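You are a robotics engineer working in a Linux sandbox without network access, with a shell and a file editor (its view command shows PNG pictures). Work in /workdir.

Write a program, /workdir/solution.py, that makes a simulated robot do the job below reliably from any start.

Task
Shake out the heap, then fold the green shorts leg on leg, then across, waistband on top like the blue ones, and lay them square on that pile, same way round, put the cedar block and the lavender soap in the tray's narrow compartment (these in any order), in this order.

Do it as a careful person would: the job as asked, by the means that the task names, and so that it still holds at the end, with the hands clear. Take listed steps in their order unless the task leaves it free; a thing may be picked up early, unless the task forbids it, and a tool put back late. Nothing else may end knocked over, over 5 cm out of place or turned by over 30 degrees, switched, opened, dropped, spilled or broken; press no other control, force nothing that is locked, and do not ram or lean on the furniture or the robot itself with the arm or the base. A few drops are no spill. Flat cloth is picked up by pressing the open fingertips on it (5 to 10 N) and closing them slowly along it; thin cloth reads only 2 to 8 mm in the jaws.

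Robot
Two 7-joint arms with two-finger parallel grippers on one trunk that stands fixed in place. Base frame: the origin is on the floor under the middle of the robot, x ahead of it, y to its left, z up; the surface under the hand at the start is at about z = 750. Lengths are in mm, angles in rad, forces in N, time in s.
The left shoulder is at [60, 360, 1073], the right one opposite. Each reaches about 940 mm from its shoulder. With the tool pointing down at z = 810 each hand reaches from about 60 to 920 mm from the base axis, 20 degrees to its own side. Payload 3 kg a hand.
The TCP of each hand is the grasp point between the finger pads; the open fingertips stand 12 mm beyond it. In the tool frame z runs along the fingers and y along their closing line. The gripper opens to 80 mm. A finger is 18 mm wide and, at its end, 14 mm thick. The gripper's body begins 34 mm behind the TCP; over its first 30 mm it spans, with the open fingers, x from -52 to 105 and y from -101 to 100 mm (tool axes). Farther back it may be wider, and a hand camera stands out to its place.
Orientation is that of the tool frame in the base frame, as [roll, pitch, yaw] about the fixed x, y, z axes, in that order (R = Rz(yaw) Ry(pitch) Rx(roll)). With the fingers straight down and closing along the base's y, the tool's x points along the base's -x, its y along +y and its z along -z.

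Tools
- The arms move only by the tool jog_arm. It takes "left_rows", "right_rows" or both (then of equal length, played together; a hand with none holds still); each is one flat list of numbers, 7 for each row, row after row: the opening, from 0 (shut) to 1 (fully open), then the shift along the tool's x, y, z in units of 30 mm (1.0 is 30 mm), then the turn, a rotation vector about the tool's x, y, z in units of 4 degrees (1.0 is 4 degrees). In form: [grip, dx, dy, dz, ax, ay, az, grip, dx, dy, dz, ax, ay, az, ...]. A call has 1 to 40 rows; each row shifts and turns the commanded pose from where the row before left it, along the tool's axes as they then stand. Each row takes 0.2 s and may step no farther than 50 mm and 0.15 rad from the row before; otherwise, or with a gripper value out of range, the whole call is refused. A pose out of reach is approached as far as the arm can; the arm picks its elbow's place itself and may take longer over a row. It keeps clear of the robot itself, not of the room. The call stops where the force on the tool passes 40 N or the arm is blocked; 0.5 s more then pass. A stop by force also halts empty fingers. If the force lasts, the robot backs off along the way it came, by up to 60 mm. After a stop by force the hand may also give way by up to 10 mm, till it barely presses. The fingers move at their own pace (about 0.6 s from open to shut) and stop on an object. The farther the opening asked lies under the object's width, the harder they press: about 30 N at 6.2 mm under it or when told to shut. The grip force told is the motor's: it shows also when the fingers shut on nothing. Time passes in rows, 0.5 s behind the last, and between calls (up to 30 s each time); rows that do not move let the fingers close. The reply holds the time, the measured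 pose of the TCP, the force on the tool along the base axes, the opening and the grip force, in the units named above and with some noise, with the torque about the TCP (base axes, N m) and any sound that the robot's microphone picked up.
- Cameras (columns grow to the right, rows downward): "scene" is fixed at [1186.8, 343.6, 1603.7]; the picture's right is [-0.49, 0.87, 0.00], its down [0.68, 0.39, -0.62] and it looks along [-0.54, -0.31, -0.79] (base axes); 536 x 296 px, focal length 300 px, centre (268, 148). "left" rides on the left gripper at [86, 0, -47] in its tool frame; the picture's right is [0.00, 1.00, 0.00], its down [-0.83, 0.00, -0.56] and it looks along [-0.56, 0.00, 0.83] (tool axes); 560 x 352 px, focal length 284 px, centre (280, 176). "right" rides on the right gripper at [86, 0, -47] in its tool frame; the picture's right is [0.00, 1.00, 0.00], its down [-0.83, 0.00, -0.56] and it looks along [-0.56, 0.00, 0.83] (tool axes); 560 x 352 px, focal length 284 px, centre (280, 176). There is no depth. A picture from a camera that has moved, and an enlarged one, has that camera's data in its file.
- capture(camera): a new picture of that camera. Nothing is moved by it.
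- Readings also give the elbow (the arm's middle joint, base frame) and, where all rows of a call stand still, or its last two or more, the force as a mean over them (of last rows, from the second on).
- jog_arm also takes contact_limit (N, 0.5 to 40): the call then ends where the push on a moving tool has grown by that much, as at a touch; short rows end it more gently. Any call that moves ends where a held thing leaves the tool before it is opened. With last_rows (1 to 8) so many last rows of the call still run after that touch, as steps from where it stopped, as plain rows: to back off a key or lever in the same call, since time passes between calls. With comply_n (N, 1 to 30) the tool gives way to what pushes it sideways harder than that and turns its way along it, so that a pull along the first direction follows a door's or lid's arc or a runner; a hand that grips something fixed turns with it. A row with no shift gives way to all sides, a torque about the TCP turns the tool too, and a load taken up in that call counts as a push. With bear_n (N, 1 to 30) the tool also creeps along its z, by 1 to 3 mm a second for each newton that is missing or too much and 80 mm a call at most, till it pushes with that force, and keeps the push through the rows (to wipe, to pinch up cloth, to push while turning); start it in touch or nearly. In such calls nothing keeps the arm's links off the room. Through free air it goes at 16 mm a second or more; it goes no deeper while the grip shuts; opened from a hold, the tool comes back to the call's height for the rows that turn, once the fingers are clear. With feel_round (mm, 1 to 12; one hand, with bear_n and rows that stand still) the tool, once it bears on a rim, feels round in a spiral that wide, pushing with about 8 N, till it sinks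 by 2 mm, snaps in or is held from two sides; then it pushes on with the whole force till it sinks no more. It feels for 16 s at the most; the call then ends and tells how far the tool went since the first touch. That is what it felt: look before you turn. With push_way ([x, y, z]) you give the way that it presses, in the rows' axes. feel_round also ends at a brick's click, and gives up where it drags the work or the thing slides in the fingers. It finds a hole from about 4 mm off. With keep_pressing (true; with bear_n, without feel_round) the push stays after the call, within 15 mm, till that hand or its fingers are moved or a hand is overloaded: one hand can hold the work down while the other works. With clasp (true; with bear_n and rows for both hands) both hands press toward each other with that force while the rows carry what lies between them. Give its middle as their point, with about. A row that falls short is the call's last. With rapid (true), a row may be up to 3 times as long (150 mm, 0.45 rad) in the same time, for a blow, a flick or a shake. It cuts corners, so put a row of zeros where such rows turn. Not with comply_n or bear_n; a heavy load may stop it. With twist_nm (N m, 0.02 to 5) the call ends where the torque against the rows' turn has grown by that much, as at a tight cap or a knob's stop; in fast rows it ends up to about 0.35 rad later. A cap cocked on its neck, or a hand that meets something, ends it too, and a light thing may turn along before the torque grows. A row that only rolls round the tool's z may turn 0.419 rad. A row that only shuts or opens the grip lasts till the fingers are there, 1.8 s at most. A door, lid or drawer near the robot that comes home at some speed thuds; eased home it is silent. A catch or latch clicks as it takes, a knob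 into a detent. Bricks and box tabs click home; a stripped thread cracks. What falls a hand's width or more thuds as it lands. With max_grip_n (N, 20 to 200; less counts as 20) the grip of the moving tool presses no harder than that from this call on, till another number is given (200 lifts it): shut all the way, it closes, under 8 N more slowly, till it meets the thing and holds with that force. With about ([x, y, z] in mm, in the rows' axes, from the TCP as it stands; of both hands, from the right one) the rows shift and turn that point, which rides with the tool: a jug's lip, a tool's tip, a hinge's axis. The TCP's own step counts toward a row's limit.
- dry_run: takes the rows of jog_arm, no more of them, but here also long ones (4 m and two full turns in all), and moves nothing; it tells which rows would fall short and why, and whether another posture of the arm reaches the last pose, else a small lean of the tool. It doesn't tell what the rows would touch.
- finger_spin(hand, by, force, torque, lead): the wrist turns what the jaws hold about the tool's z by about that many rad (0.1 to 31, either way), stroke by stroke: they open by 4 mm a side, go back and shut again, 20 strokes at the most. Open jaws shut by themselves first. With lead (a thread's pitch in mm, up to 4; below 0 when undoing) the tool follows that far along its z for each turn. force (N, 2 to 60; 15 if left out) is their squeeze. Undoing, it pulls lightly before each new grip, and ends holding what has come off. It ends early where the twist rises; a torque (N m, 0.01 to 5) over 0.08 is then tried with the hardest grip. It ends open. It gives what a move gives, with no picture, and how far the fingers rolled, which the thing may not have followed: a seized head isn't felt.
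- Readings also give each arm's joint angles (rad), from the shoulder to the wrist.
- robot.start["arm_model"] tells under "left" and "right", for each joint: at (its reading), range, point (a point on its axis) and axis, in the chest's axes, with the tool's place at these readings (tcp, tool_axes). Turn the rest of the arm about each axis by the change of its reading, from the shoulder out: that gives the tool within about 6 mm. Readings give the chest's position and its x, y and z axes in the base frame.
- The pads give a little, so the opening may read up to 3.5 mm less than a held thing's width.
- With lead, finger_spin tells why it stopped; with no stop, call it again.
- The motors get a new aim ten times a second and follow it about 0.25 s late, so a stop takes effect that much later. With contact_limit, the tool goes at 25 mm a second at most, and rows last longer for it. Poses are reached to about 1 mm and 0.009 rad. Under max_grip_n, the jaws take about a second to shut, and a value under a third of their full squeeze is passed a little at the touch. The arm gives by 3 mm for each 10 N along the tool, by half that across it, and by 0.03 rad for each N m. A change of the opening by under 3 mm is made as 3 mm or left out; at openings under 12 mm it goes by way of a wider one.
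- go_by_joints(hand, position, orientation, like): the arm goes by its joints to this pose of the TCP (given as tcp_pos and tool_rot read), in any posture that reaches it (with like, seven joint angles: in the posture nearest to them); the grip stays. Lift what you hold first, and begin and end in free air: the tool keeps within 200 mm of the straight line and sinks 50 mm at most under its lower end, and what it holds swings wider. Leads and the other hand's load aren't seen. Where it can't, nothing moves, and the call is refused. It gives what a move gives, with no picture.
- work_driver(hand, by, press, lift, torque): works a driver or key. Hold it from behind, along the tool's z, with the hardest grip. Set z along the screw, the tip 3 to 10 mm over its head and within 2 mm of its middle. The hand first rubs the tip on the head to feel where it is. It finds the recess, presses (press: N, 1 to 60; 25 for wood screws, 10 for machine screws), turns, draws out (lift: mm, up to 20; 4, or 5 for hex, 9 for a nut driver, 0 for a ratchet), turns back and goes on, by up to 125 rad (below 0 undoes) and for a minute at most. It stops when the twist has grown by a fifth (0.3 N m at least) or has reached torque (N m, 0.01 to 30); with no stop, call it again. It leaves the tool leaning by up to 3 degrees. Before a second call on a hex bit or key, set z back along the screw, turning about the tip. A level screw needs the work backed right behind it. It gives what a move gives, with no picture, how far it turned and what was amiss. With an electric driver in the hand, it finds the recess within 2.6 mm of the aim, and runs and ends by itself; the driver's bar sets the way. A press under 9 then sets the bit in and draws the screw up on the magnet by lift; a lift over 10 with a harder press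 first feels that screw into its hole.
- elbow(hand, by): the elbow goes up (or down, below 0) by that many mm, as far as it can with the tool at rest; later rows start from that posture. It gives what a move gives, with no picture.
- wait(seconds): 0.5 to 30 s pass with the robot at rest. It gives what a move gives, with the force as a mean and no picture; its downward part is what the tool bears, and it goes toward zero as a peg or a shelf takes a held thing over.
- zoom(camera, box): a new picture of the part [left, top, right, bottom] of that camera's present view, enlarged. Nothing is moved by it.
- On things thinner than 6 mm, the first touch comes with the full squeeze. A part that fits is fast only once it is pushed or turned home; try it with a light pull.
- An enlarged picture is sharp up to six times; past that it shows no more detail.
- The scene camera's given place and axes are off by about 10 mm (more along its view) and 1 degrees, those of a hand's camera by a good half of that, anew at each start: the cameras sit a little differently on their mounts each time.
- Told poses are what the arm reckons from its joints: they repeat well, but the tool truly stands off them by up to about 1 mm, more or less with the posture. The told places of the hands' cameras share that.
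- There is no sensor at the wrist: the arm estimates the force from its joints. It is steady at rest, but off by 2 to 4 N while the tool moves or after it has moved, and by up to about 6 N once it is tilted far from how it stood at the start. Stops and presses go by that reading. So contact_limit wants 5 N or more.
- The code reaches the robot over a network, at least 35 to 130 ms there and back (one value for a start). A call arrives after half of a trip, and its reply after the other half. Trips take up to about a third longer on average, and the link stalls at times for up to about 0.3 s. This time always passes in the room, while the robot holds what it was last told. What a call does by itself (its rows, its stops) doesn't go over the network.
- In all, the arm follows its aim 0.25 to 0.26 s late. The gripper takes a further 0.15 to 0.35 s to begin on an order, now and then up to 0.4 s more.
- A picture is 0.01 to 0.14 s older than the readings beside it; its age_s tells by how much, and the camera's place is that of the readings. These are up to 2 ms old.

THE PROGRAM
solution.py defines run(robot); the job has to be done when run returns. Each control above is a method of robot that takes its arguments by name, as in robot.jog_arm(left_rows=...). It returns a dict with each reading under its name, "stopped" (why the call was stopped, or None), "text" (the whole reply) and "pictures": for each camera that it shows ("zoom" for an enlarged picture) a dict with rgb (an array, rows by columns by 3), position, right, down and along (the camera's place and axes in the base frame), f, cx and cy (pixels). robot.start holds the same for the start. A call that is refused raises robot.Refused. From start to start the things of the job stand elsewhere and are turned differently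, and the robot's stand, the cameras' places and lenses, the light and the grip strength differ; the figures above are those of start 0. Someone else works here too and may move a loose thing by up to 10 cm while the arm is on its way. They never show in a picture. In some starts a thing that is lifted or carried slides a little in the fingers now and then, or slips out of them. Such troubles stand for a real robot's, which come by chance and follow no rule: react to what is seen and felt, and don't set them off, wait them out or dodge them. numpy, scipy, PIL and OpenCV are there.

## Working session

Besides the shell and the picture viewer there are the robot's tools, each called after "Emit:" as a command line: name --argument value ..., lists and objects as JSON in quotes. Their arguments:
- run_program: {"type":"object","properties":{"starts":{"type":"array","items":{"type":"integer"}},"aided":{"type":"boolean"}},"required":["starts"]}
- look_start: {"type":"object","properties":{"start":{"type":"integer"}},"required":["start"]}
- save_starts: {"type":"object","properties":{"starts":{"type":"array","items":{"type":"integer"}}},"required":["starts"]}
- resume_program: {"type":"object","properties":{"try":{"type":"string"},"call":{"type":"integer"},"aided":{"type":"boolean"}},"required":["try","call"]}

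Start 0 reads:
clock: 0.0
left_tcp_pos: [607.0, 218.0, 1025.8]
left_tool_rot: [-3.141, 0.0, 3.141]
left_force: [0.0, 0.0, 0.0]
left_wrist_torque: [0.0, 0.0, 0.0]
left_finger_gap: 80.1
left_gripper_force: 0.0
left_joint angles: [0.178, 0.098, 0.077, 2.066, -0.009, 0.977, 0.26]
left_elbow: [169.9, 334.0, 1379.0]
right_tcp_pos: [515.5, -268.2, 1023.6]
right_tool_rot: [3.142, -0.002, -3.14]
right_force: [0.0, 0.0, 0.0]
right_wrist_torque: [0.0, 0.0, 0.0]
right_finger_gap: 80.1
right_gripper_force: 0.2
right_joint angles: [0.11, -0.188, 0.087, 2.412, 0.019, 0.918, 0.182]
right_elbow: [80.0, -351.0, 1399.2]
chest position: [0.0, 0.2, 1072.9]
chest axes: [[1.0, 0.0, 0.0], [0.0, 1.0, 0.0], [0.0, 0.0, 1.0]]
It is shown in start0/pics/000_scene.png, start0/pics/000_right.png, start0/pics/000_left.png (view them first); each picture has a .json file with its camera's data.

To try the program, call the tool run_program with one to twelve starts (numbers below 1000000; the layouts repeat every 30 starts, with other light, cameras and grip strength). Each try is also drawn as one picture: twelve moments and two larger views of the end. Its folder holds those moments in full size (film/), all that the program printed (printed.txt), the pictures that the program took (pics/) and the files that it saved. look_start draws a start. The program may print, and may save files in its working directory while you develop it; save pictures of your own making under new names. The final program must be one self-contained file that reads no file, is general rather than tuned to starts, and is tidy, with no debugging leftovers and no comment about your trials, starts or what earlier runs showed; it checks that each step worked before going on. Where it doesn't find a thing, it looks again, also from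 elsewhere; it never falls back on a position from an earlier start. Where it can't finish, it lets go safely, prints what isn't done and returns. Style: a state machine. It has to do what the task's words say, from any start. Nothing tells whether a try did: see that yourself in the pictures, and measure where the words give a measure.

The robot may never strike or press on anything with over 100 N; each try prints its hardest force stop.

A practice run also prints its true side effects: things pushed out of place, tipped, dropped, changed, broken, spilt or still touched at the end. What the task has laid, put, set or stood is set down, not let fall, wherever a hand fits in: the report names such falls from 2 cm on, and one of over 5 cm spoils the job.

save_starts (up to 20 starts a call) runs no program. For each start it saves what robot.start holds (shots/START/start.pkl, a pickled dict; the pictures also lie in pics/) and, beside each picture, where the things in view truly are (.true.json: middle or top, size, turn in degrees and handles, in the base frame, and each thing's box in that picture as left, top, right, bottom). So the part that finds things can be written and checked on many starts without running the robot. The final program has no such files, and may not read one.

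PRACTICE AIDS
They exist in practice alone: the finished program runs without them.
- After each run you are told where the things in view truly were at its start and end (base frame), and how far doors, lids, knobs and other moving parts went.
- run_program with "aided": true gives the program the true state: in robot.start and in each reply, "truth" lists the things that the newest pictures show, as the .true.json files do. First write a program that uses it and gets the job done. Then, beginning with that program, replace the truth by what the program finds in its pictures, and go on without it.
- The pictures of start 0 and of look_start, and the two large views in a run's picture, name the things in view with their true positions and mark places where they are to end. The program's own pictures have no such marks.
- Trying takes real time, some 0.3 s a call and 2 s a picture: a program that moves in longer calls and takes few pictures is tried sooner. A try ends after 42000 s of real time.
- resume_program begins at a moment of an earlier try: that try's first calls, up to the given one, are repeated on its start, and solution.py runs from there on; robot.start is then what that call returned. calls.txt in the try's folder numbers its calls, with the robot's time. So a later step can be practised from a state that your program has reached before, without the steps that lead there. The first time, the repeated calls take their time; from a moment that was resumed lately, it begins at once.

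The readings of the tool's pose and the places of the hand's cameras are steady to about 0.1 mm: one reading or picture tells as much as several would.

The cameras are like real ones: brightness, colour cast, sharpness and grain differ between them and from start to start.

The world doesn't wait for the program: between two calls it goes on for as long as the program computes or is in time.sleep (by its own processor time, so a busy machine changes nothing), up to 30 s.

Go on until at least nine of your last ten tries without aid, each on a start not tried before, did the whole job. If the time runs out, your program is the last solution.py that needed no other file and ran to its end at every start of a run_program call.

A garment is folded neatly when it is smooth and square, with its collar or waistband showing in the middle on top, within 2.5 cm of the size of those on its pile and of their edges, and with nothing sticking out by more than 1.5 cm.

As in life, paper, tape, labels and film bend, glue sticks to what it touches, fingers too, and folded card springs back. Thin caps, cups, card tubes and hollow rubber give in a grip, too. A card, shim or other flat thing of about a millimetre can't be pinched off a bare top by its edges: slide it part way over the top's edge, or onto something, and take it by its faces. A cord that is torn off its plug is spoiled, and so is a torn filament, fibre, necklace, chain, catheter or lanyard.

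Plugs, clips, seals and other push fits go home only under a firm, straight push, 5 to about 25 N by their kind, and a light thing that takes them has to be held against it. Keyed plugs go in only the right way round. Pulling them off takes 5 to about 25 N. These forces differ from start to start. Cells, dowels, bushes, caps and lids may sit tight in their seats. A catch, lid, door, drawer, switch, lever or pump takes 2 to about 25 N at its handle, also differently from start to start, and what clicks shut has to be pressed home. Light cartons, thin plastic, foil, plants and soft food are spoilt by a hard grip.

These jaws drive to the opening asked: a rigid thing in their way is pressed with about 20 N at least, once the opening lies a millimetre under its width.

```bash
cd /workdir && ls -laR . | head -50 && cat start0/pics/*.json | head -100; nproc; free -g; python3 -V
```

```text
.:
total 16
drwxr-xr-x  4 agent agent 4096 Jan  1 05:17 .
drwxr-xr-x 22 root  root  4096 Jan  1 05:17 ..
drwxr-xr-x  2 agent agent 4096 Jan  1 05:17 pics
drwxr-xr-x  3 agent agent 4096 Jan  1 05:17 start0

./pics:
total 8
drwxr-xr-x 2 agent agent 4096 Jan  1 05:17 .
drwxr-xr-x 4 agent agent 4096 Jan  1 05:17 ..

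./start0:
total 12
drwxr-xr-x 3 agent agent 4096 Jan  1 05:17 .
drwxr-xr-x 4 agent agent 4096 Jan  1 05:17 ..
drwxr-xr-x 2 agent agent 4096 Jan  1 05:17 pics

./start0/pics:
total 820
drwxr-xr-x 2 agent agent   4096 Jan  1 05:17 .
drwxr-xr-x 3 agent agent   4096 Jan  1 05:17 ..
-rw-r--r-- 1 agent agent    193 Jan  1  1970 000_left.json
-rw-r--r-- 1 agent agent 238292 Jan  1  1970 000_left.png
-rw-r--r-- 1 agent agent    193 Jan  1  1970 000_right.json
-rw-r--r-- 1 agent agent 285900 Jan  1  1970 000_right.png
-rw-r--r-- 1 agent agent    196 Jan  1  1970 000_scene.json
-rw-r--r-- 1 agent agent 287872 Jan  1  1970 000_scene.png
{"position": [522.6, 218.3, 1073.2], "right": [-0.0013, 1.0, 0.0013], "down": [0.8265, 0.0004, 0.5629], "along": [0.5629, 0.0018, -0.8265], "f": 283.5, "cx": 280.0, "cy": 176.0, "age_s": 0.025}{"position": [429.7, -269.0, 1070.3], "right": [-0.0041, 1.0, 0.0001], "down": [0.8271, 0.0032, 0.5621], "along": [0.5621, 0.0024, -0.8271], "f": 283.5, "cx": 280.0, "cy": 176.0, "age_s": 0.05}{"position": [1186.8, 343.6, 1603.7], "right": [-0.4925, 0.8703, 0.0], "down": [0.6832, 0.3866, -0.6195], "along": [-0.5391, -0.3051, -0.785], "f": 299.5, "cx": 268.0, "cy": 148.0, "age_s": 0.048}2
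               total        used        free      shared  buff/cache   available
Mem:               3           0           3           0           0           3
Swap:              0           0           0
Python 3.13.15
```

View /workdir/start0/pics/000_scene.png

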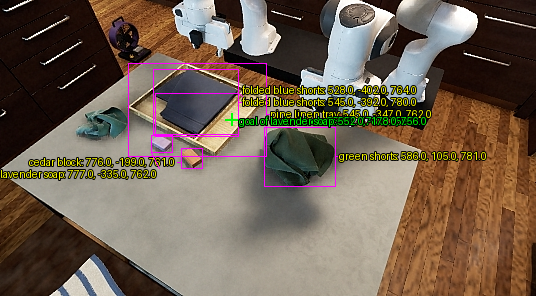

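View /workdir/start0/pics/000_left.png

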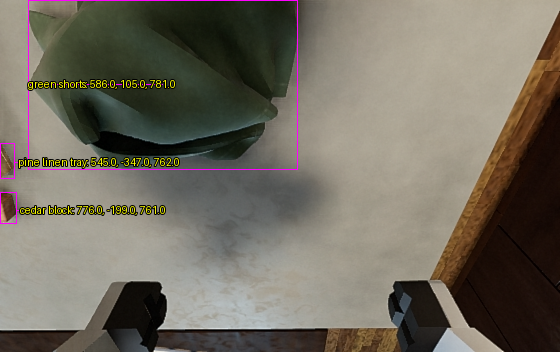

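View /workdir/start0/pics/000_right.png

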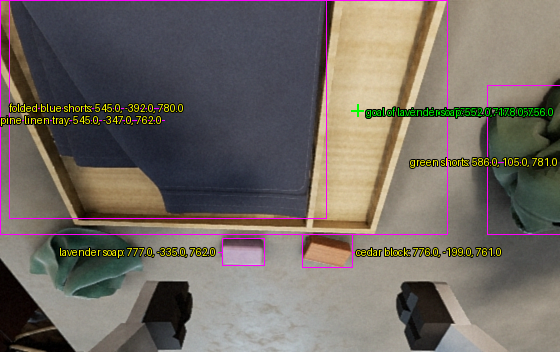

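Emit:
save_starts --starts '[0,1,2,3,4,5,6,7,8,9,10,11,12,13,14,15,16,17,18,19]'

```text
shots/0: start.pkl, pics/000_scene.true.json, pics/000_right.true.json, pics/000_left.true.json
shots/1: start.pkl, pics/000_scene.true.json, pics/000_right.true.json, pics/000_left.true.json
shots/2: start.pkl, pics/000_scene.true.json, pics/000_right.true.json, pics/000_left.true.json
shots/3: start.pkl, pics/000_scene.true.json, pics/000_right.true.json, pics/000_left.true.json
shots/4: start.pkl, pics/000_scene.true.json, pics/000_right.true.json, pics/000_left.true.json
shots/5: start.pkl, pics/000_scene.true.json, pics/000_right.true.json, pics/000_left.true.json
shots/6: start.pkl, pics/000_scene.true.json, pics/000_right.true.json, pics/000_left.true.json
shots/7: start.pkl, pics/000_scene.true.json, pics/000_right.true.json, pics/000_left.true.json
shots/8: start.pkl, pics/000_scene.true.json, pics/000_right.true.json, pics/000_left.true.json
shots/9: start.pkl, pics/000_scene.true.json, pics/000_right.true.json, pics/000_left.true.json
shots/10: start.pkl, pics/000_scene.true.json, pics/000_right.true.json, pics/000_left.true.json
shots/11: start.pkl, pics/000_scene.true.json, pics/000_right.true.json, pics/000_left.true.json
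shots/12: start.pkl, pics/000_scene.true.json, pics/000_right.true.json, pics/000_left.true.json
shots/13: start.pkl, pics/000_scene.true.json, pics/000_right.true.json, pics/000_left.true.json
shots/14: start.pkl, pics/000_scene.true.json, pics/000_right.true.json, pics/000_left.true.json
shots/15: start.pkl, pics/000_scene.true.json, pics/000_right.true.json, pics/000_left.true.json
shots/16: start.pkl, pics/000_scene.true.json, pics/000_right.true.json, pics/000_left.true.json
shots/17: start.pkl, pics/000_scene.true.json, pics/000_right.true.json, pics/000_left.true.json
shots/18: start.pkl, pics/000_scene.true.json, pics/000_right.true.json, pics/000_left.true.json
shots/19: start.pkl, pics/000_scene.true.json, pics/000_right.true.json, pics/000_left.true.json
```

Emit:
look_start --start 1

```text
clock: 0.0
left_tcp_pos: [536.6, 244.6, 1036.2]
left_tool_rot: [3.141, -0.001, 3.141]
left_force: [0.0, 0.0, 0.0]
left_wrist_torque: [0.0, 0.0, 0.0]
left_finger_gap: 80.2
left_gripper_force: 0.1
left_joint angles: [0.126, -0.131, 0.11, 2.314, 0.017, 0.956, 0.225]
left_elbow: [98.8, 345.9, 1397.0]
right_tcp_pos: [591.5, -227.5, 1114.5]
right_tool_rot: [-3.141, -0.002, 3.142]
right_force: [0.0, 0.0, 0.0]
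right_wrist_torque: [0.0, 0.0, 0.0]
right_finger_gap: 80.2
right_gripper_force: 0.0
right_joint angles: [0.159, -0.028, 0.086, 1.988, 0.003, 1.182, 0.243]
right_elbow: [131.2, -342.0, 1390.9]
chest position: [-0.1, -0.1, 1073.0]
chest axes: [[1.0, -0.0002, 0.0], [0.0002, 1.0, 0.0], [0.0, 0.0, 1.0]]
pictures: runs/002_start1/pics/000_scene.png, runs/002_start1/pics/000_right.png, runs/002_start1/pics/000_left.png
```

```bash
cd /workdir && ls -R shots/0 runs; cat shots/0/pics/000_scene.true.json; echo; cat shots/1/pics/000_scene.true.json; python3 -c "
import pickle
d=pickle.load(open('shots/0/start.pkl','rb'))
for k,v in d.items():
    if k!='pictures': print(k, v)
for k,v in d['pictures'].items(): print(k,{a:(b if a!='rgb' else b.shape) for a,b in v.items()})
"; pip list 2>/dev/null
```

```text
runs:
002_start1

runs/002_start1:
pics

runs/002_start1/pics:
000_left.json
000_left.png
000_right.json
000_right.png
000_scene.json
000_scene.png

shots/0:
pics
start.pkl

shots/0/pics:
000_left.json
000_left.png
000_left.true.json
000_right.json
000_right.png
000_right.true.json
000_scene.json
000_scene.png
000_scene.true.json
{"time_s": 0.0, "things": [{"name": "green shorts", "centre": [586.0, 105.0, 781.0], "corners": [[692.0, 53.0, 800.0], [626.0, 227.0, 752.0], [456.0, 164.0, 761.0], [541.0, -20.0, 758.0]], "top_z": 861.0, "own_corners": [[633.0, 90.0, 751.0], [623.0, 213.0, 751.0], [514.0, 226.0, 755.0], [488.0, 66.0, 752.0]], "lies_open": 0.19, "neck": [561.0, 175.0, 751.0], "box": [264, 127, 335, 186]}, {"name": "cedar block", "centre": [776.0, -199.0, 761.0], "size": [70.0, 40.0, 22.0], "yaw": -108.0, "tilt": 0, "foot_top_z": [750.0, 772.0], "box": [181, 148, 202, 168]}, {"name": "tray's narrow compartment", "top": [552.0, -178.0, 756.0], "size": [86.0, 324.0], "yaw":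 -92.0}, {"name": "lavender soap", "centre": [777.0, -335.0, 762.0], "size": [66.0, 42.0, 24.0], "yaw": -93.0, "tilt": 0, "foot_top_z": [750.0, 774.0], "box": [151, 135, 172, 152]}, {"name": "folded blue shorts", "centre": [545.0, -392.0, 780.0], "size": [317.0, 278.0, 16.0], "yaw": -92.0, "tilt": 0, "foot_top_z": [772.0, 788.0], "box": [153, 69, 238, 134]}, {"name": "pine linen tray", "centre": [545.0, -347.0, 762.0], "size": [440.0, 340.0, 24.0], "yaw": -92.0, "tilt": 0, "foot_top_z": [750.0, 774.0], "box": [128, 63, 266, 156]}, {"name": "folded blue shorts", "centre": [528.0, -402.0, 764.0], "size": [317.0, 278.0, 16.0], "yaw": -93.0, "tilt": 0, "foot_top_z": [753.0, 774.0], "box": [155, 93, 238, 136]}]}
{"time_s": 0.0, "things": [{"name": "green shorts", "centre": [576.0, 117.0, 781.0], "corners": [[711.0, 58.0, 753.0], [517.0, 259.0, 760.0], [424.0, 239.0, 797.0], [537.0, -49.0, 772.0]], "top_z": 854.0, "own_corners": [[530.0, 158.0, 751.0], [550.0, 50.0, 751.0], [561.0, 39.0, 783.0], [470.0, 115.0, 752.0]], "lies_open": 0.22, "neck": [610.0, 37.0, 807.0], "box": [267, 124, 366, 192]}, {"name": "cedar block", "centre": [778.0, -206.0, 761.0], "size": [70.0, 40.0, 22.0], "yaw": -113.0, "tilt": 0, "foot_top_z": [750.0, 772.0], "box": [209, 116, 222, 135]}, {"name": "tray's narrow compartment", "top": [556.0, -186.0, 756.0], "size": [86.0, 324.0], "yaw": -90.0}, {"name": "lavender soap", "centre": [781.0, -307.0, 762.0], "size": [66.0, 42.0, 24.0], "yaw": -97.0, "tilt": 0, "foot_top_z": [750.0, 774.0], "box": [195, 100, 210, 117]}, {"name": "folded blue shorts", "centre": [555.0, -400.0, 780.0], "size": [317.0, 278.0, 16.0], "yaw": -90.0, "tilt": 0, "foot_top_z": [772.0, 788.0], "box": [208, 37, 287, 107]}, {"name": "pine linen tray", "centre": [555.0, -355.0, 762.0],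 "size": [440.0, 340.0, 24.0], "yaw": -90.0, "tilt": 0, "foot_top_z": [750.0, 774.0], "box": [185, 30, 311, 134]}, {"name": "folded blue shorts", "centre": [539.0, -412.0, 764.0], "size": [317.0, 278.0, 16.0], "yaw": -91.0, "tilt": 0, "foot_top_z": [753.0, 774.0], "box": [211, 78, 287, 108]}]}stopped None
text clock: 0.0
left_tcp_pos: [607.0, 218.0, 1025.8]
left_tool_rot: [-3.141, 0.0, 3.141]
left_force: [0.0, 0.0, 0.0]
left_wrist_torque: [0.0, 0.0, 0.0]
left_finger_gap: 80.1
left_gripper_force: 0.0
left_joint angles: [0.178, 0.098, 0.077, 2.066, -0.009, 0.977, 0.26]
left_elbow: [169.9, 334.0, 1379.0]
right_tcp_pos: [515.5, -268.2, 1023.6]
right_tool_rot: [3.142, -0.002, -3.14]
right_force: [0.0, 0.0, 0.0]
right_wrist_torque: [0.0, 0.0, 0.0]
right_finger_gap: 80.1
right_gripper_force: 0.2
right_joint angles: [0.11, -0.188, 0.087, 2.412, 0.019, 0.918, 0.182]
right_elbow: [80.0, -351.0, 1399.2]
chest position: [0.0, 0.2, 1072.9]
chest axes: [[1.0, 0.0, 0.0], [0.0, 1.0, 0.0], [0.0, 0.0, 1.0]]
clock 0.0
left_tcp_pos [607.0, 218.0, 1025.8]
left_tool_rot [-3.141, 0.0, 3.141]
left_force [0.0, 0.0, 0.0]
left_wrist_torque [0.0, 0.0, 0.0]
left_finger_gap 80.1
left_gripper_force 0.0
left_joint angles [0.178, 0.098, 0.077, 2.066, -0.009, 0.977, 0.26]
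left_elbow [169.9, 334.0, 1379.0]
right_tcp_pos [515.5, -268.2, 1023.6]
right_tool_rot [3.142, -0.002, -3.14]
right_force [0.0, 0.0, 0.0]
right_wrist_torque [0.0, 0.0, 0.0]
right_finger_gap 80.1
right_gripper_force 0.2
right_joint angles [0.11, -0.188, 0.087, 2.412, 0.019, 0.918, 0.182]
right_elbow [80.0, -351.0, 1399.2]
chest position [0.0, 0.2, 1072.9]
chest axes [[1.0, 0.0, 0.0], [0.0, 1.0, 0.0], [0.0, 0.0, 1.0]]
arm_model {'left': {'at': [0.17855, 0.09826, 0.07714, 2.06699, -0.00942, 0.97686, 0.2597], 'range': [[-2.86234, 2.86234], [-1.72788, 1.72788], [-2.86234, 2.86234], [0.10472, 3.03687], [-2.86234, 2.86234], [-0.57596, 3.12414], [-3.64774, 2.07694]], 'point': [[60.0, 360.0, 0.0], [60.0, 360.0, 0.0], [90.5, 354.5, 314.5], [170.0, 333.7, 306.4], [522.2, 240.6, 159.8], [522.2, 240.6, 159.8], [607.2, 218.0, 52.8]], 'axis': [[0.0, 0.0, -1.0], [0.1777, 0.9841, 0.0], [-0.0966, 0.0174, -0.9952], [0.2525, 0.9676, -0.0076], [-0.8007, 0.2133, 0.5598], [0.2576, 0.9662, 0.0002], [0.0002, -0.0003, 1.0]], 'slides': [False, False, False, False, False, False, False], 'tcp': [607.2, 218.0, -47.2], 'tool_axes': [[-1.0, 0.0008, 0.0002], [0.0008, 1.0, 0.0003], [-0.0002, 0.0003, -1.0]]}, 'right': {'at': [0.10978, -0.18884, 0.08709, 2.41257, 0.02007, 0.91892, 0.18117], 'range': [[-2.86234, 2.86234], [-1.72788, 1.72788], [-2.86234, 2.86234], [0.10472, 3.03687], [-2.86234, 2.86234], [-0.57596, 3.12414], [-3.64774, 2.07694]], 'point': [[60.0, -360.0, 0.0], [60.0, -360.0, 0.0], [1.0, -366.5, 310.4], [80.5, -350.5, 325.8], [429.3, -284.3, 157.9], [429.3, -284.3, 157.9], [515.7, -268.4, 50.7]], 'axis': [[0.0, 0.0, 1.0], [-0.1096, 0.994, 0.0], [-0.1866, -0.0206, 0.9822], [-0.194, 0.9809, -0.0163], [0.7808, 0.1443, -0.6079], [-0.1821, 0.9833, -0.0004], [-0.0013, -0.0007, -1.0]], 'slides': [False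, False, False, False, False, False, False], 'tcp': [515.5, -268.4, -49.3], 'tool_axes': [[-1.0, -0.0019, 0.0013], [-0.0019, 1.0, -0.0007], [-0.0013, -0.0007, -1.0]]}}
scene {'position': array([1186.8,  343.6, 1603.7]), 'right': array([-0.4925,  0.8703,  0.    ]), 'down': array([ 0.6832,  0.3866, -0.6195]), 'along': array([-0.5391, -0.3051, -0.785 ]), 'f': 299.5, 'cx': 268.0, 'cy': 148.0, 'age_s': 0.048, 'rgb': (296, 536, 3)}
right {'position': array([ 429.7, -269. , 1070.3]), 'right': array([-4.1e-03,  1.0e+00,  1.0e-04]), 'down': array([0.8271, 0.0032, 0.5621]), 'along': array([ 0.5621,  0.0024, -0.8271]), 'f': 283.5, 'cx': 280.0, 'cy': 176.0, 'age_s': 0.05, 'rgb': (352, 560, 3)}
left {'position': array([ 522.6,  218.3, 1073.2]), 'right': array([-0.0013,  1.    ,  0.0013]), 'down': array([8.265e-01, 4.000e-04, 5.629e-01]), 'along': array([ 0.5629,  0.0018, -0.8265]), 'f': 283.5, 'cx': 280.0, 'cy': 176.0, 'age_s': 0.025, 'rgb': (352, 560, 3)}
```

Emit:
save_starts --starts '[20,21,22,23,24,25,26,27,28,29]'

```text
shots/20: start.pkl, pics/000_scene.true.json, pics/000_right.true.json, pics/000_left.true.json
shots/21: start.pkl, pics/000_scene.true.json, pics/000_right.true.json, pics/000_left.true.json
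shots/22: start.pkl, pics/000_scene.true.json, pics/000_right.true.json, pics/000_left.true.json
shots/23: start.pkl, pics/000_scene.true.json, pics/000_right.true.json, pics/000_left.true.json
shots/24: start.pkl, pics/000_scene.true.json, pics/000_right.true.json, pics/000_left.true.json
shots/25: start.pkl, pics/000_scene.true.json, pics/000_right.true.json, pics/000_left.true.json
shots/26: start.pkl, pics/000_scene.true.json, pics/000_right.true.json, pics/000_left.true.json
shots/27: start.pkl, pics/000_scene.true.json, pics/000_right.true.json, pics/000_left.true.json
shots/28: start.pkl, pics/000_scene.true.json, pics/000_right.true.json, pics/000_left.true.json
shots/29: start.pkl, pics/000_scene.true.json, pics/000_right.true.json, pics/000_left.true.json
```

```bash
cd /workdir && mkdir -p dev && cat > dev/mont.py <<'E'
import pickle,numpy as np,cv2,sys
from PIL import Image
for part in range(3):
    ims=[]
    for s in range(part*10,part*10+10):
        d=pickle.load(open(f'shots/{s}/start.pkl','rb'))
        im=d['pictures']['scene']['rgb'].copy()
        im=cv2.resize(im,(536,296)) if im.shape[:2]!=(296,536) else im
        cv2.putText(im,str(s),(5,20),0,0.7,(255,255,0),2)
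        ims.append(im)
    while len(ims)%3: ims.append(np.zeros_like(ims[0]))
    Image.fromarray(np.vstack([np.hstack(ims[i:i+3]) for i in range(0,len(ims),3)])).save(f'dev/m{part}.png')
E
python3 dev/mont.py; python3 - <<'E'
import json,pickle
for s in range(30):
    t=json.load(open(f'/workdir/shots/{s}/pics/000_scene.true.json'))['things']
    d=pickle.load(open(f'/workdir/shots/{s}/start.pkl','rb'))
    o=[]
    for x in t:
        o.append(f"{x['name'][:8]}:{[int(v) for v in x.get('centre',x.get('top'))]},{x.get('yaw','')},{[int(v) for v in x.get('size',[])]}")
    print(s,d['pictures']['scene']['position'],d['pictures']['scene']['f'],d['pictures']['left']['f'],d['chest position'],' '.join(o))
E
```

```text
0 [1186.8  343.6 1603.7] 299.5 283.5 [0.0, 0.2, 1072.9] green sh:[586, 105, 781],,[] cedar bl:[776, -199, 761],-108.0,[70, 40, 22] tray's n:[552, -178, 756],-92.0,[86, 324] lavender:[777, -335, 762],-93.0,[66, 42, 24] folded b:[545, -392, 780],-92.0,[317, 278, 16] pine lin:[545, -347, 762],-92.0,[440, 340, 24] folded b:[528, -402, 764],-93.0,[317, 278, 16]
1 [1061.   638.5 1972.3] 391.5 283.5 [-0.1, -0.1, 1073.0] green sh:[576, 117, 781],,[] cedar bl:[778, -206, 761],-113.0,[70, 40, 22] tray's n:[556, -186, 756],-90.0,[86, 324] lavender:[781, -307, 762],-97.0,[66, 42, 24] folded b:[555, -400, 780],-90.0,[317, 278, 16] pine lin:[555, -355, 762],-90.0,[440, 340, 24] folded b:[539, -412, 764],-91.0,[317, 278, 16]
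2 [1098.1 -547.8 1490.7] 307.2 283.5 [-0.0, -0.1, 1073.0] green sh:[574, 115, 781],,[] cedar bl:[770, -140, 761],-85.0,[70, 40, 22] tray's n:[545, -226, 756],-91.0,[86, 324] lavender:[772, -308, 762],-61.0,[66, 42, 24] pine lin:[543, -395, 762],-91.0,[440, 340, 24] folded b:[544, -440, 780],-90.0,[317, 278, 16] folded b:[527, -452, 764],-91.0,[317, 278, 16]
3 [ 845.  -663.3 1549.1] 281.8 283.5 [0.0, -0.1, 1073.1] green sh:[584, 103, 781],,[] cedar bl:[792, -179, 761],-70.0,[70, 40, 22] tray's n:[550, -181, 756],-90.0,[86, 324] lavender:[797, -331, 762],-102.0,[66, 42, 24] folded b:[551, -395, 780],-89.0,[317, 278, 16] pine lin:[550, -350, 762],-90.0,[440, 340, 24] folded b:[535, -407, 764],-91.0,[317, 278, 16]
4 [1214.3 -317.9 1567.5] 308.8 283.5 [-0.2, 0.1, 1073.0] green sh:[576, 117, 781],,[] cedar bl:[753, -202, 761],-86.0,[70, 40, 22] tray's n:[528, -178, 756],-88.0,[86, 324] lavender:[777, -324, 762],-96.0,[66, 42, 24] folded b:[537, -391, 780],-87.0,[317, 278, 16] pine lin:[534, -347, 762],-88.0,[440, 340, 24] folded b:[522, -402, 764],-89.0,[317, 278, 16]
5 [1334.2  113.7 1515.3] 406.6 283.5 [-0.2, -0.0, 1073.1] green sh:[576, 117, 781],,[] cedar bl:[791, -153, 761],-86.0,[70, 40, 22] tray's n:[546, -189, 756],-89.0,[86, 324] lavender:[770, -306, 762],-72.0,[66, 42, 24] folded b:[549, -402, 780],-89.0,[317, 278, 16] pine lin:[547, -358, 762],-89.0,[440, 340, 24] folded b:[533, -414, 764],-90.0,[317, 278, 16]
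6 [1257.7  -81.9 1595.6] 406.6 283.5 [0.1, -0.1, 1073.0] green sh:[586, 105, 781],,[] cedar bl:[768, -153, 761],-82.0,[70, 40, 22] tray's n:[550, -181, 756],-90.0,[86, 324] lavender:[800, -297, 762],-70.0,[66, 42, 24] folded b:[551, -395, 780],-89.0,[317, 278, 16] pine lin:[550, -350, 762],-90.0,[440, 340, 24] folded b:[535, -406, 764],-91.0,[317, 278, 16]
7 [1119.   604.  1464.1] 303.8 283.5 [0.1, 0.0, 1073.1] green sh:[584, 103, 781],,[] cedar bl:[783, -171, 761],-120.0,[70, 40, 22] tray's n:[550, -181, 756],-90.0,[86, 324] lavender:[773, -325, 762],-90.0,[66, 42, 24] folded b:[551, -395, 780],-89.0,[317, 278, 16] pine lin:[550, -350, 762],-90.0,[440, 340, 24] folded b:[535, -407, 764],-91.0,[317, 278, 16]
8 [1125.9  530.3 1525. ] 293.0 283.5 [-0.2, 0.1, 1072.9] green sh:[584, 103, 781],,[] cedar bl:[771, -129, 761],-80.0,[70, 40, 22] tray's n:[533, -198, 756],-88.0,[86, 324] lavender:[764, -270, 762],-82.0,[66, 42, 24] folded b:[543, -411, 780],-87.0,[317, 278, 16] pine lin:[540, -367, 762],-88.0,[440, 340, 24] folded b:[527, -421, 764],-89.0,[317, 278, 16]
9 [1055.1  474.3 1624.8] 270.9 283.5 [-0.0, -0.2, 1073.1] green sh:[586, 105, 781],,[] cedar bl:[798, -137, 761],-70.0,[70, 40, 22] tray's n:[543, -224, 756],-93.0,[86, 324] lavender:[784, -300, 762],-84.0,[66, 42, 24] folded b:[535, -438, 780],-92.0,[317, 278, 16] pine lin:[536, -393, 762],-93.0,[440, 340, 24] folded b:[518, -448, 764],-93.0,[317, 278, 16]
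10 [ 926.8 -675.1 1428.4] 312.7 283.5 [-0.1, -0.1, 1072.9] green sh:[576, 117, 781],,[] cedar bl:[790, -131, 761],-54.0,[70, 40, 22] tray's n:[534, -181, 756],-90.0,[86, 324] lavender:[765, -266, 762],-127.0,[66, 42, 24] pine lin:[534, -350, 762],-90.0,[440, 340, 24] folded b:[535, -395, 780],-89.0,[317, 278, 16] folded b:[518, -407, 764],-91.0,[317, 278, 16]
11 [ 945.7 -868.2 1593.7] 377.5 283.5 [0.2, -0.1, 1073.1] green sh:[574, 115, 781],,[] cedar bl:[788, -157, 761],-112.0,[70, 40, 22] tray's n:[538, -193, 756],-89.0,[86, 324] lavender:[795, -305, 762],-84.0,[66, 42, 24] folded b:[543, -406, 780],-88.0,[317, 278, 16] folded b:[527, -417, 764],-90.0,[317, 278, 16] pine lin:[541, -362, 762],-89.0,[440, 340, 24]
12 [ 161.   722.6 1403.1] 406.6 283.5 [-0.2, 0.1, 1072.8] green sh:[584, 103, 781],,[] cedar bl:[765, -128, 761],-66.0,[70, 40, 22] tray's n:[534, -219, 756],-91.0,[86, 324] lavender:[777, -263, 762],-77.0,[66, 42, 24] folded b:[534, -433, 780],-90.0,[317, 278, 16] pine lin:[533, -388, 762],-91.0,[440, 340, 24] folded b:[517, -445, 764],-91.0,[317, 278, 16]
13 [1094.8  396.2 1649.2] 283.1 283.5 [0.0, 0.0, 1073.1] green sh:[584, 103, 781],,[] cedar bl:[771, -184, 761],-79.0,[70, 40, 22] tray's n:[550, -181, 756],-90.0,[86, 324] lavender:[781, -331, 762],-108.0,[66, 42, 24] folded b:[551, -395, 780],-89.0,[317, 278, 16] pine lin:[550, -350, 762],-90.0,[440, 340, 24] folded b:[535, -407, 764],-91.0,[317, 278, 16]
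14 [1215.1  431.8 1508.4] 302.0 283.5 [-0.1, -0.0, 1073.0] green sh:[576, 117, 781],,[] cedar bl:[786, -152, 761],-102.0,[70, 40, 22] tray's n:[540, -220, 756],-89.0,[86, 324] lavender:[782, -263, 762],-94.0,[66, 42, 24] folded b:[545, -434, 780],-88.0,[317, 278, 16] pine lin:[543, -389, 762],-89.0,[440, 340, 24] folded b:[529, -444, 764],-90.0,[317, 278, 16]
15 [ 830.9 -788.1 1386.6] 305.5 283.5 [0.0, -0.0, 1072.9] green sh:[584, 103, 781],,[] cedar bl:[789, -136, 761],-120.0,[70, 40, 22] tray's n:[537, -184, 756],-91.0,[86, 324] lavender:[775, -329, 762],-107.0,[66, 42, 24] folded b:[536, -397, 780],-90.0,[317, 278, 16] pine lin:[535, -353, 762],-91.0,[440, 340, 24] folded b:[520, -410, 764],-91.0,[317, 278, 16]
16 [1336.2  -47.6 1499.5] 383.2 283.5 [-0.0, -0.0, 1072.8] green sh:[574, 115, 781],,[] cedar bl:[772, -137, 761],-71.0,[70, 40, 22] tray's n:[550, -196, 756],-90.0,[86, 324] lavender:[788, -279, 762],-76.0,[66, 42, 24] pine lin:[551, -365, 762],-90.0,[440, 340, 24] folded b:[552, -410, 780],-89.0,[317, 278, 16] folded b:[536, -421, 764],-90.0,[317, 278, 16]
17 [1179.4  231.1 1636.2] 307.1 283.5 [0.0, 0.1, 1072.8] green sh:[576, 117, 781],,[] cedar bl:[772, -178, 761],-75.0,[70, 40, 22] tray's n:[535, -209, 756],-90.0,[86, 324] lavender:[754, -272, 762],-101.0,[66, 42, 24] folded b:[536, -423, 780],-89.0,[317, 278, 16] pine lin:[535, -378, 762],-90.0,[440, 340, 24] folded b:[520, -435, 764],-91.0,[317, 278, 16]
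18 [1129.8  238.6 1685. ] 297.8 283.5 [0.0, 0.2, 1073.0] green sh:[574, 115, 781],,[] cedar bl:[776, -199, 761],-95.0,[70, 40, 22] tray's n:[547, -181, 756],-93.0,[86, 324] lavender:[778, -317, 762],-93.0,[66, 42, 24] folded b:[537, -394, 780],-92.0,[317, 278, 16] pine lin:[538, -349, 762],-93.0,[440, 340, 24] folded b:[520, -403, 764],-94.0,[317, 278, 16]
19 [1235.6  483.1 1456.1] 317.2 283.5 [0.1, 0.0, 1073.1] green sh:[576, 117, 781],,[] cedar bl:[793, -132, 761],-108.0,[70, 40, 22] tray's n:[545, -177, 756],-92.0,[86, 324] lavender:[783, -314, 762],-70.0,[66, 42, 24] folded b:[537, -390, 780],-92.0,[317, 278, 16] pine lin:[538, -345, 762],-92.0,[440, 340, 24] folded b:[520, -400, 764],-93.0,[317, 278, 16]
20 [ 887.4 -728.1 1420. ] 297.0 283.5 [-0.1, -0.2, 1073.1] green sh:[584, 103, 781],,[] cedar bl:[768, -182, 761],-74.0,[70, 40, 22] tray's n:[532, -218, 756],-91.0,[86, 324] lavender:[796, -308, 762],-123.0,[66, 42, 24] pine lin:[530, -387, 762],-91.0,[440, 340, 24] folded b:[530, -432, 780],-90.0,[317, 278, 16] folded b:[514, -444, 764],-92.0,[317, 278, 16]
21 [1411.8  637.4 1725.6] 406.6 283.5 [0.1, 0.1, 1072.9] green sh:[586, 105, 781],,[] cedar bl:[784, -185, 761],-66.0,[70, 40, 22] tray's n:[534, -202, 756],-89.0,[86, 324] lavender:[778, -294, 762],-91.0,[66, 42, 24] folded b:[538, -416, 780],-89.0,[317, 278, 16] pine lin:[536, -371, 762],-89.0,[440, 340, 24] folded b:[522, -427, 764],-90.0,[317, 278, 16]
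22 [1308.5  651.3 1816.5] 406.6 283.5 [-0.1, -0.1, 1073.0] green sh:[576, 117, 781],,[] cedar bl:[787, -214, 761],-126.0,[70, 40, 22] tray's n:[556, -183, 756],-92.0,[86, 324] lavender:[780, -330, 762],-127.0,[66, 42, 24] folded b:[551, -397, 780],-91.0,[317, 278, 16] pine lin:[551, -352, 762],-92.0,[440, 340, 24] folded b:[534, -409, 764],-92.0,[317, 278, 16]
23 [1290.8 -518.4 1407. ] 322.4 283.5 [0.1, 0.0, 1073.0] green sh:[626, 67, 781],,[] cedar bl:[845, -204, 761],-75.0,[70, 40, 22] tray's n:[587, -238, 756],-91.0,[86, 324] lavender:[836, -368, 762],-101.0,[66, 42, 24] folded b:[586, -452, 780],-90.0,[317, 278, 16] pine lin:[585, -407, 762],-91.0,[440, 340, 24] folded b:[569, -464, 764],-91.0,[317, 278, 16]
24 [ 869.  -599.9 1566.4] 296.0 283.5 [-0.1, -0.1, 1072.8] green sh:[576, 117, 781],,[] cedar bl:[771, -189, 761],-83.0,[70, 40, 22] tray's n:[541, -185, 756],-91.0,[86, 324] lavender:[756, -288, 762],-105.0,[66, 42, 24] folded b:[538, -398, 780],-90.0,[317, 278, 16] pine lin:[537, -354, 762],-91.0,[440, 340, 24] folded b:[521, -410, 764],-92.0,[317, 278, 16]
25 [1046.2  494.4 1612.1] 277.3 283.5 [-0.1, 0.2, 1073.1] green sh:[586, 105, 781],,[] cedar bl:[770, -147, 761],-107.0,[70, 40, 22] tray's n:[550, -181, 756],-90.0,[86, 324] lavender:[766, -262, 762],-97.0,[66, 42, 24] folded b:[551, -395, 780],-89.0,[317, 278, 16] pine lin:[550, -350, 762],-90.0,[440, 340, 24] folded b:[535, -407, 764],-91.0,[317, 278, 16]
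26 [ 738.   637.9 1650.2] 269.0 283.5 [0.0, -0.0, 1073.2] green sh:[586, 105, 781],,[] cedar bl:[788, -191, 761],-90.0,[70, 40, 22] tray's n:[554, -197, 756],-90.0,[86, 324] lavender:[782, -293, 762],-101.0,[66, 42, 24] folded b:[555, -411, 780],-89.0,[317, 278, 16] folded b:[539, -422, 764],-91.0,[317, 278, 16] pine lin:[554, -366, 762],-90.0,[440, 340, 24]
27 [1033.3  375.4 1694.3] 274.6 283.5 [0.0, -0.1, 1073.0] green sh:[586, 105, 781],,[] cedar bl:[798, -174, 761],-105.0,[70, 40, 22] tray's n:[541, -184, 756],-92.0,[86, 324] lavender:[766, -308, 762],-92.0,[66, 42, 24] pine lin:[534, -353, 762],-92.0,[440, 340, 24] folded b:[534, -397, 780],-91.0,[317, 278, 16] folded b:[517, -408, 764],-93.0,[317, 278, 16]
28 [ 833.  -722.4 1427. ] 308.5 283.5 [0.0, -0.0, 1072.9] green sh:[586, 105, 781],,[] cedar bl:[740, -138, 761],-93.0,[70, 40, 22] tray's n:[530, -176, 756],-90.0,[86, 324] lavender:[774, -282, 762],-85.0,[66, 42, 24] pine lin:[529, -345, 762],-90.0,[440, 340, 24] folded b:[530, -390, 780],-90.0,[317, 278, 16] folded b:[514, -402, 764],-91.0,[317, 278, 16]
29 [1053.8  603.7 1519.4] 300.5 283.5 [0.0, 0.0, 1072.9] green sh:[584, 103, 781],,[] cedar bl:[781, -178, 761],-109.0,[70, 40, 22] tray's n:[548, -179, 756],-91.0,[86, 324] lavender:[775, -280, 762],-89.0,[66, 42, 24] folded b:[545, -393, 780],-90.0,[317, 278, 16] pine lin:[545, -348, 762],-91.0,[440, 340, 24] folded b:[528, -405, 764],-92.0,[317, 278, 16]
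```

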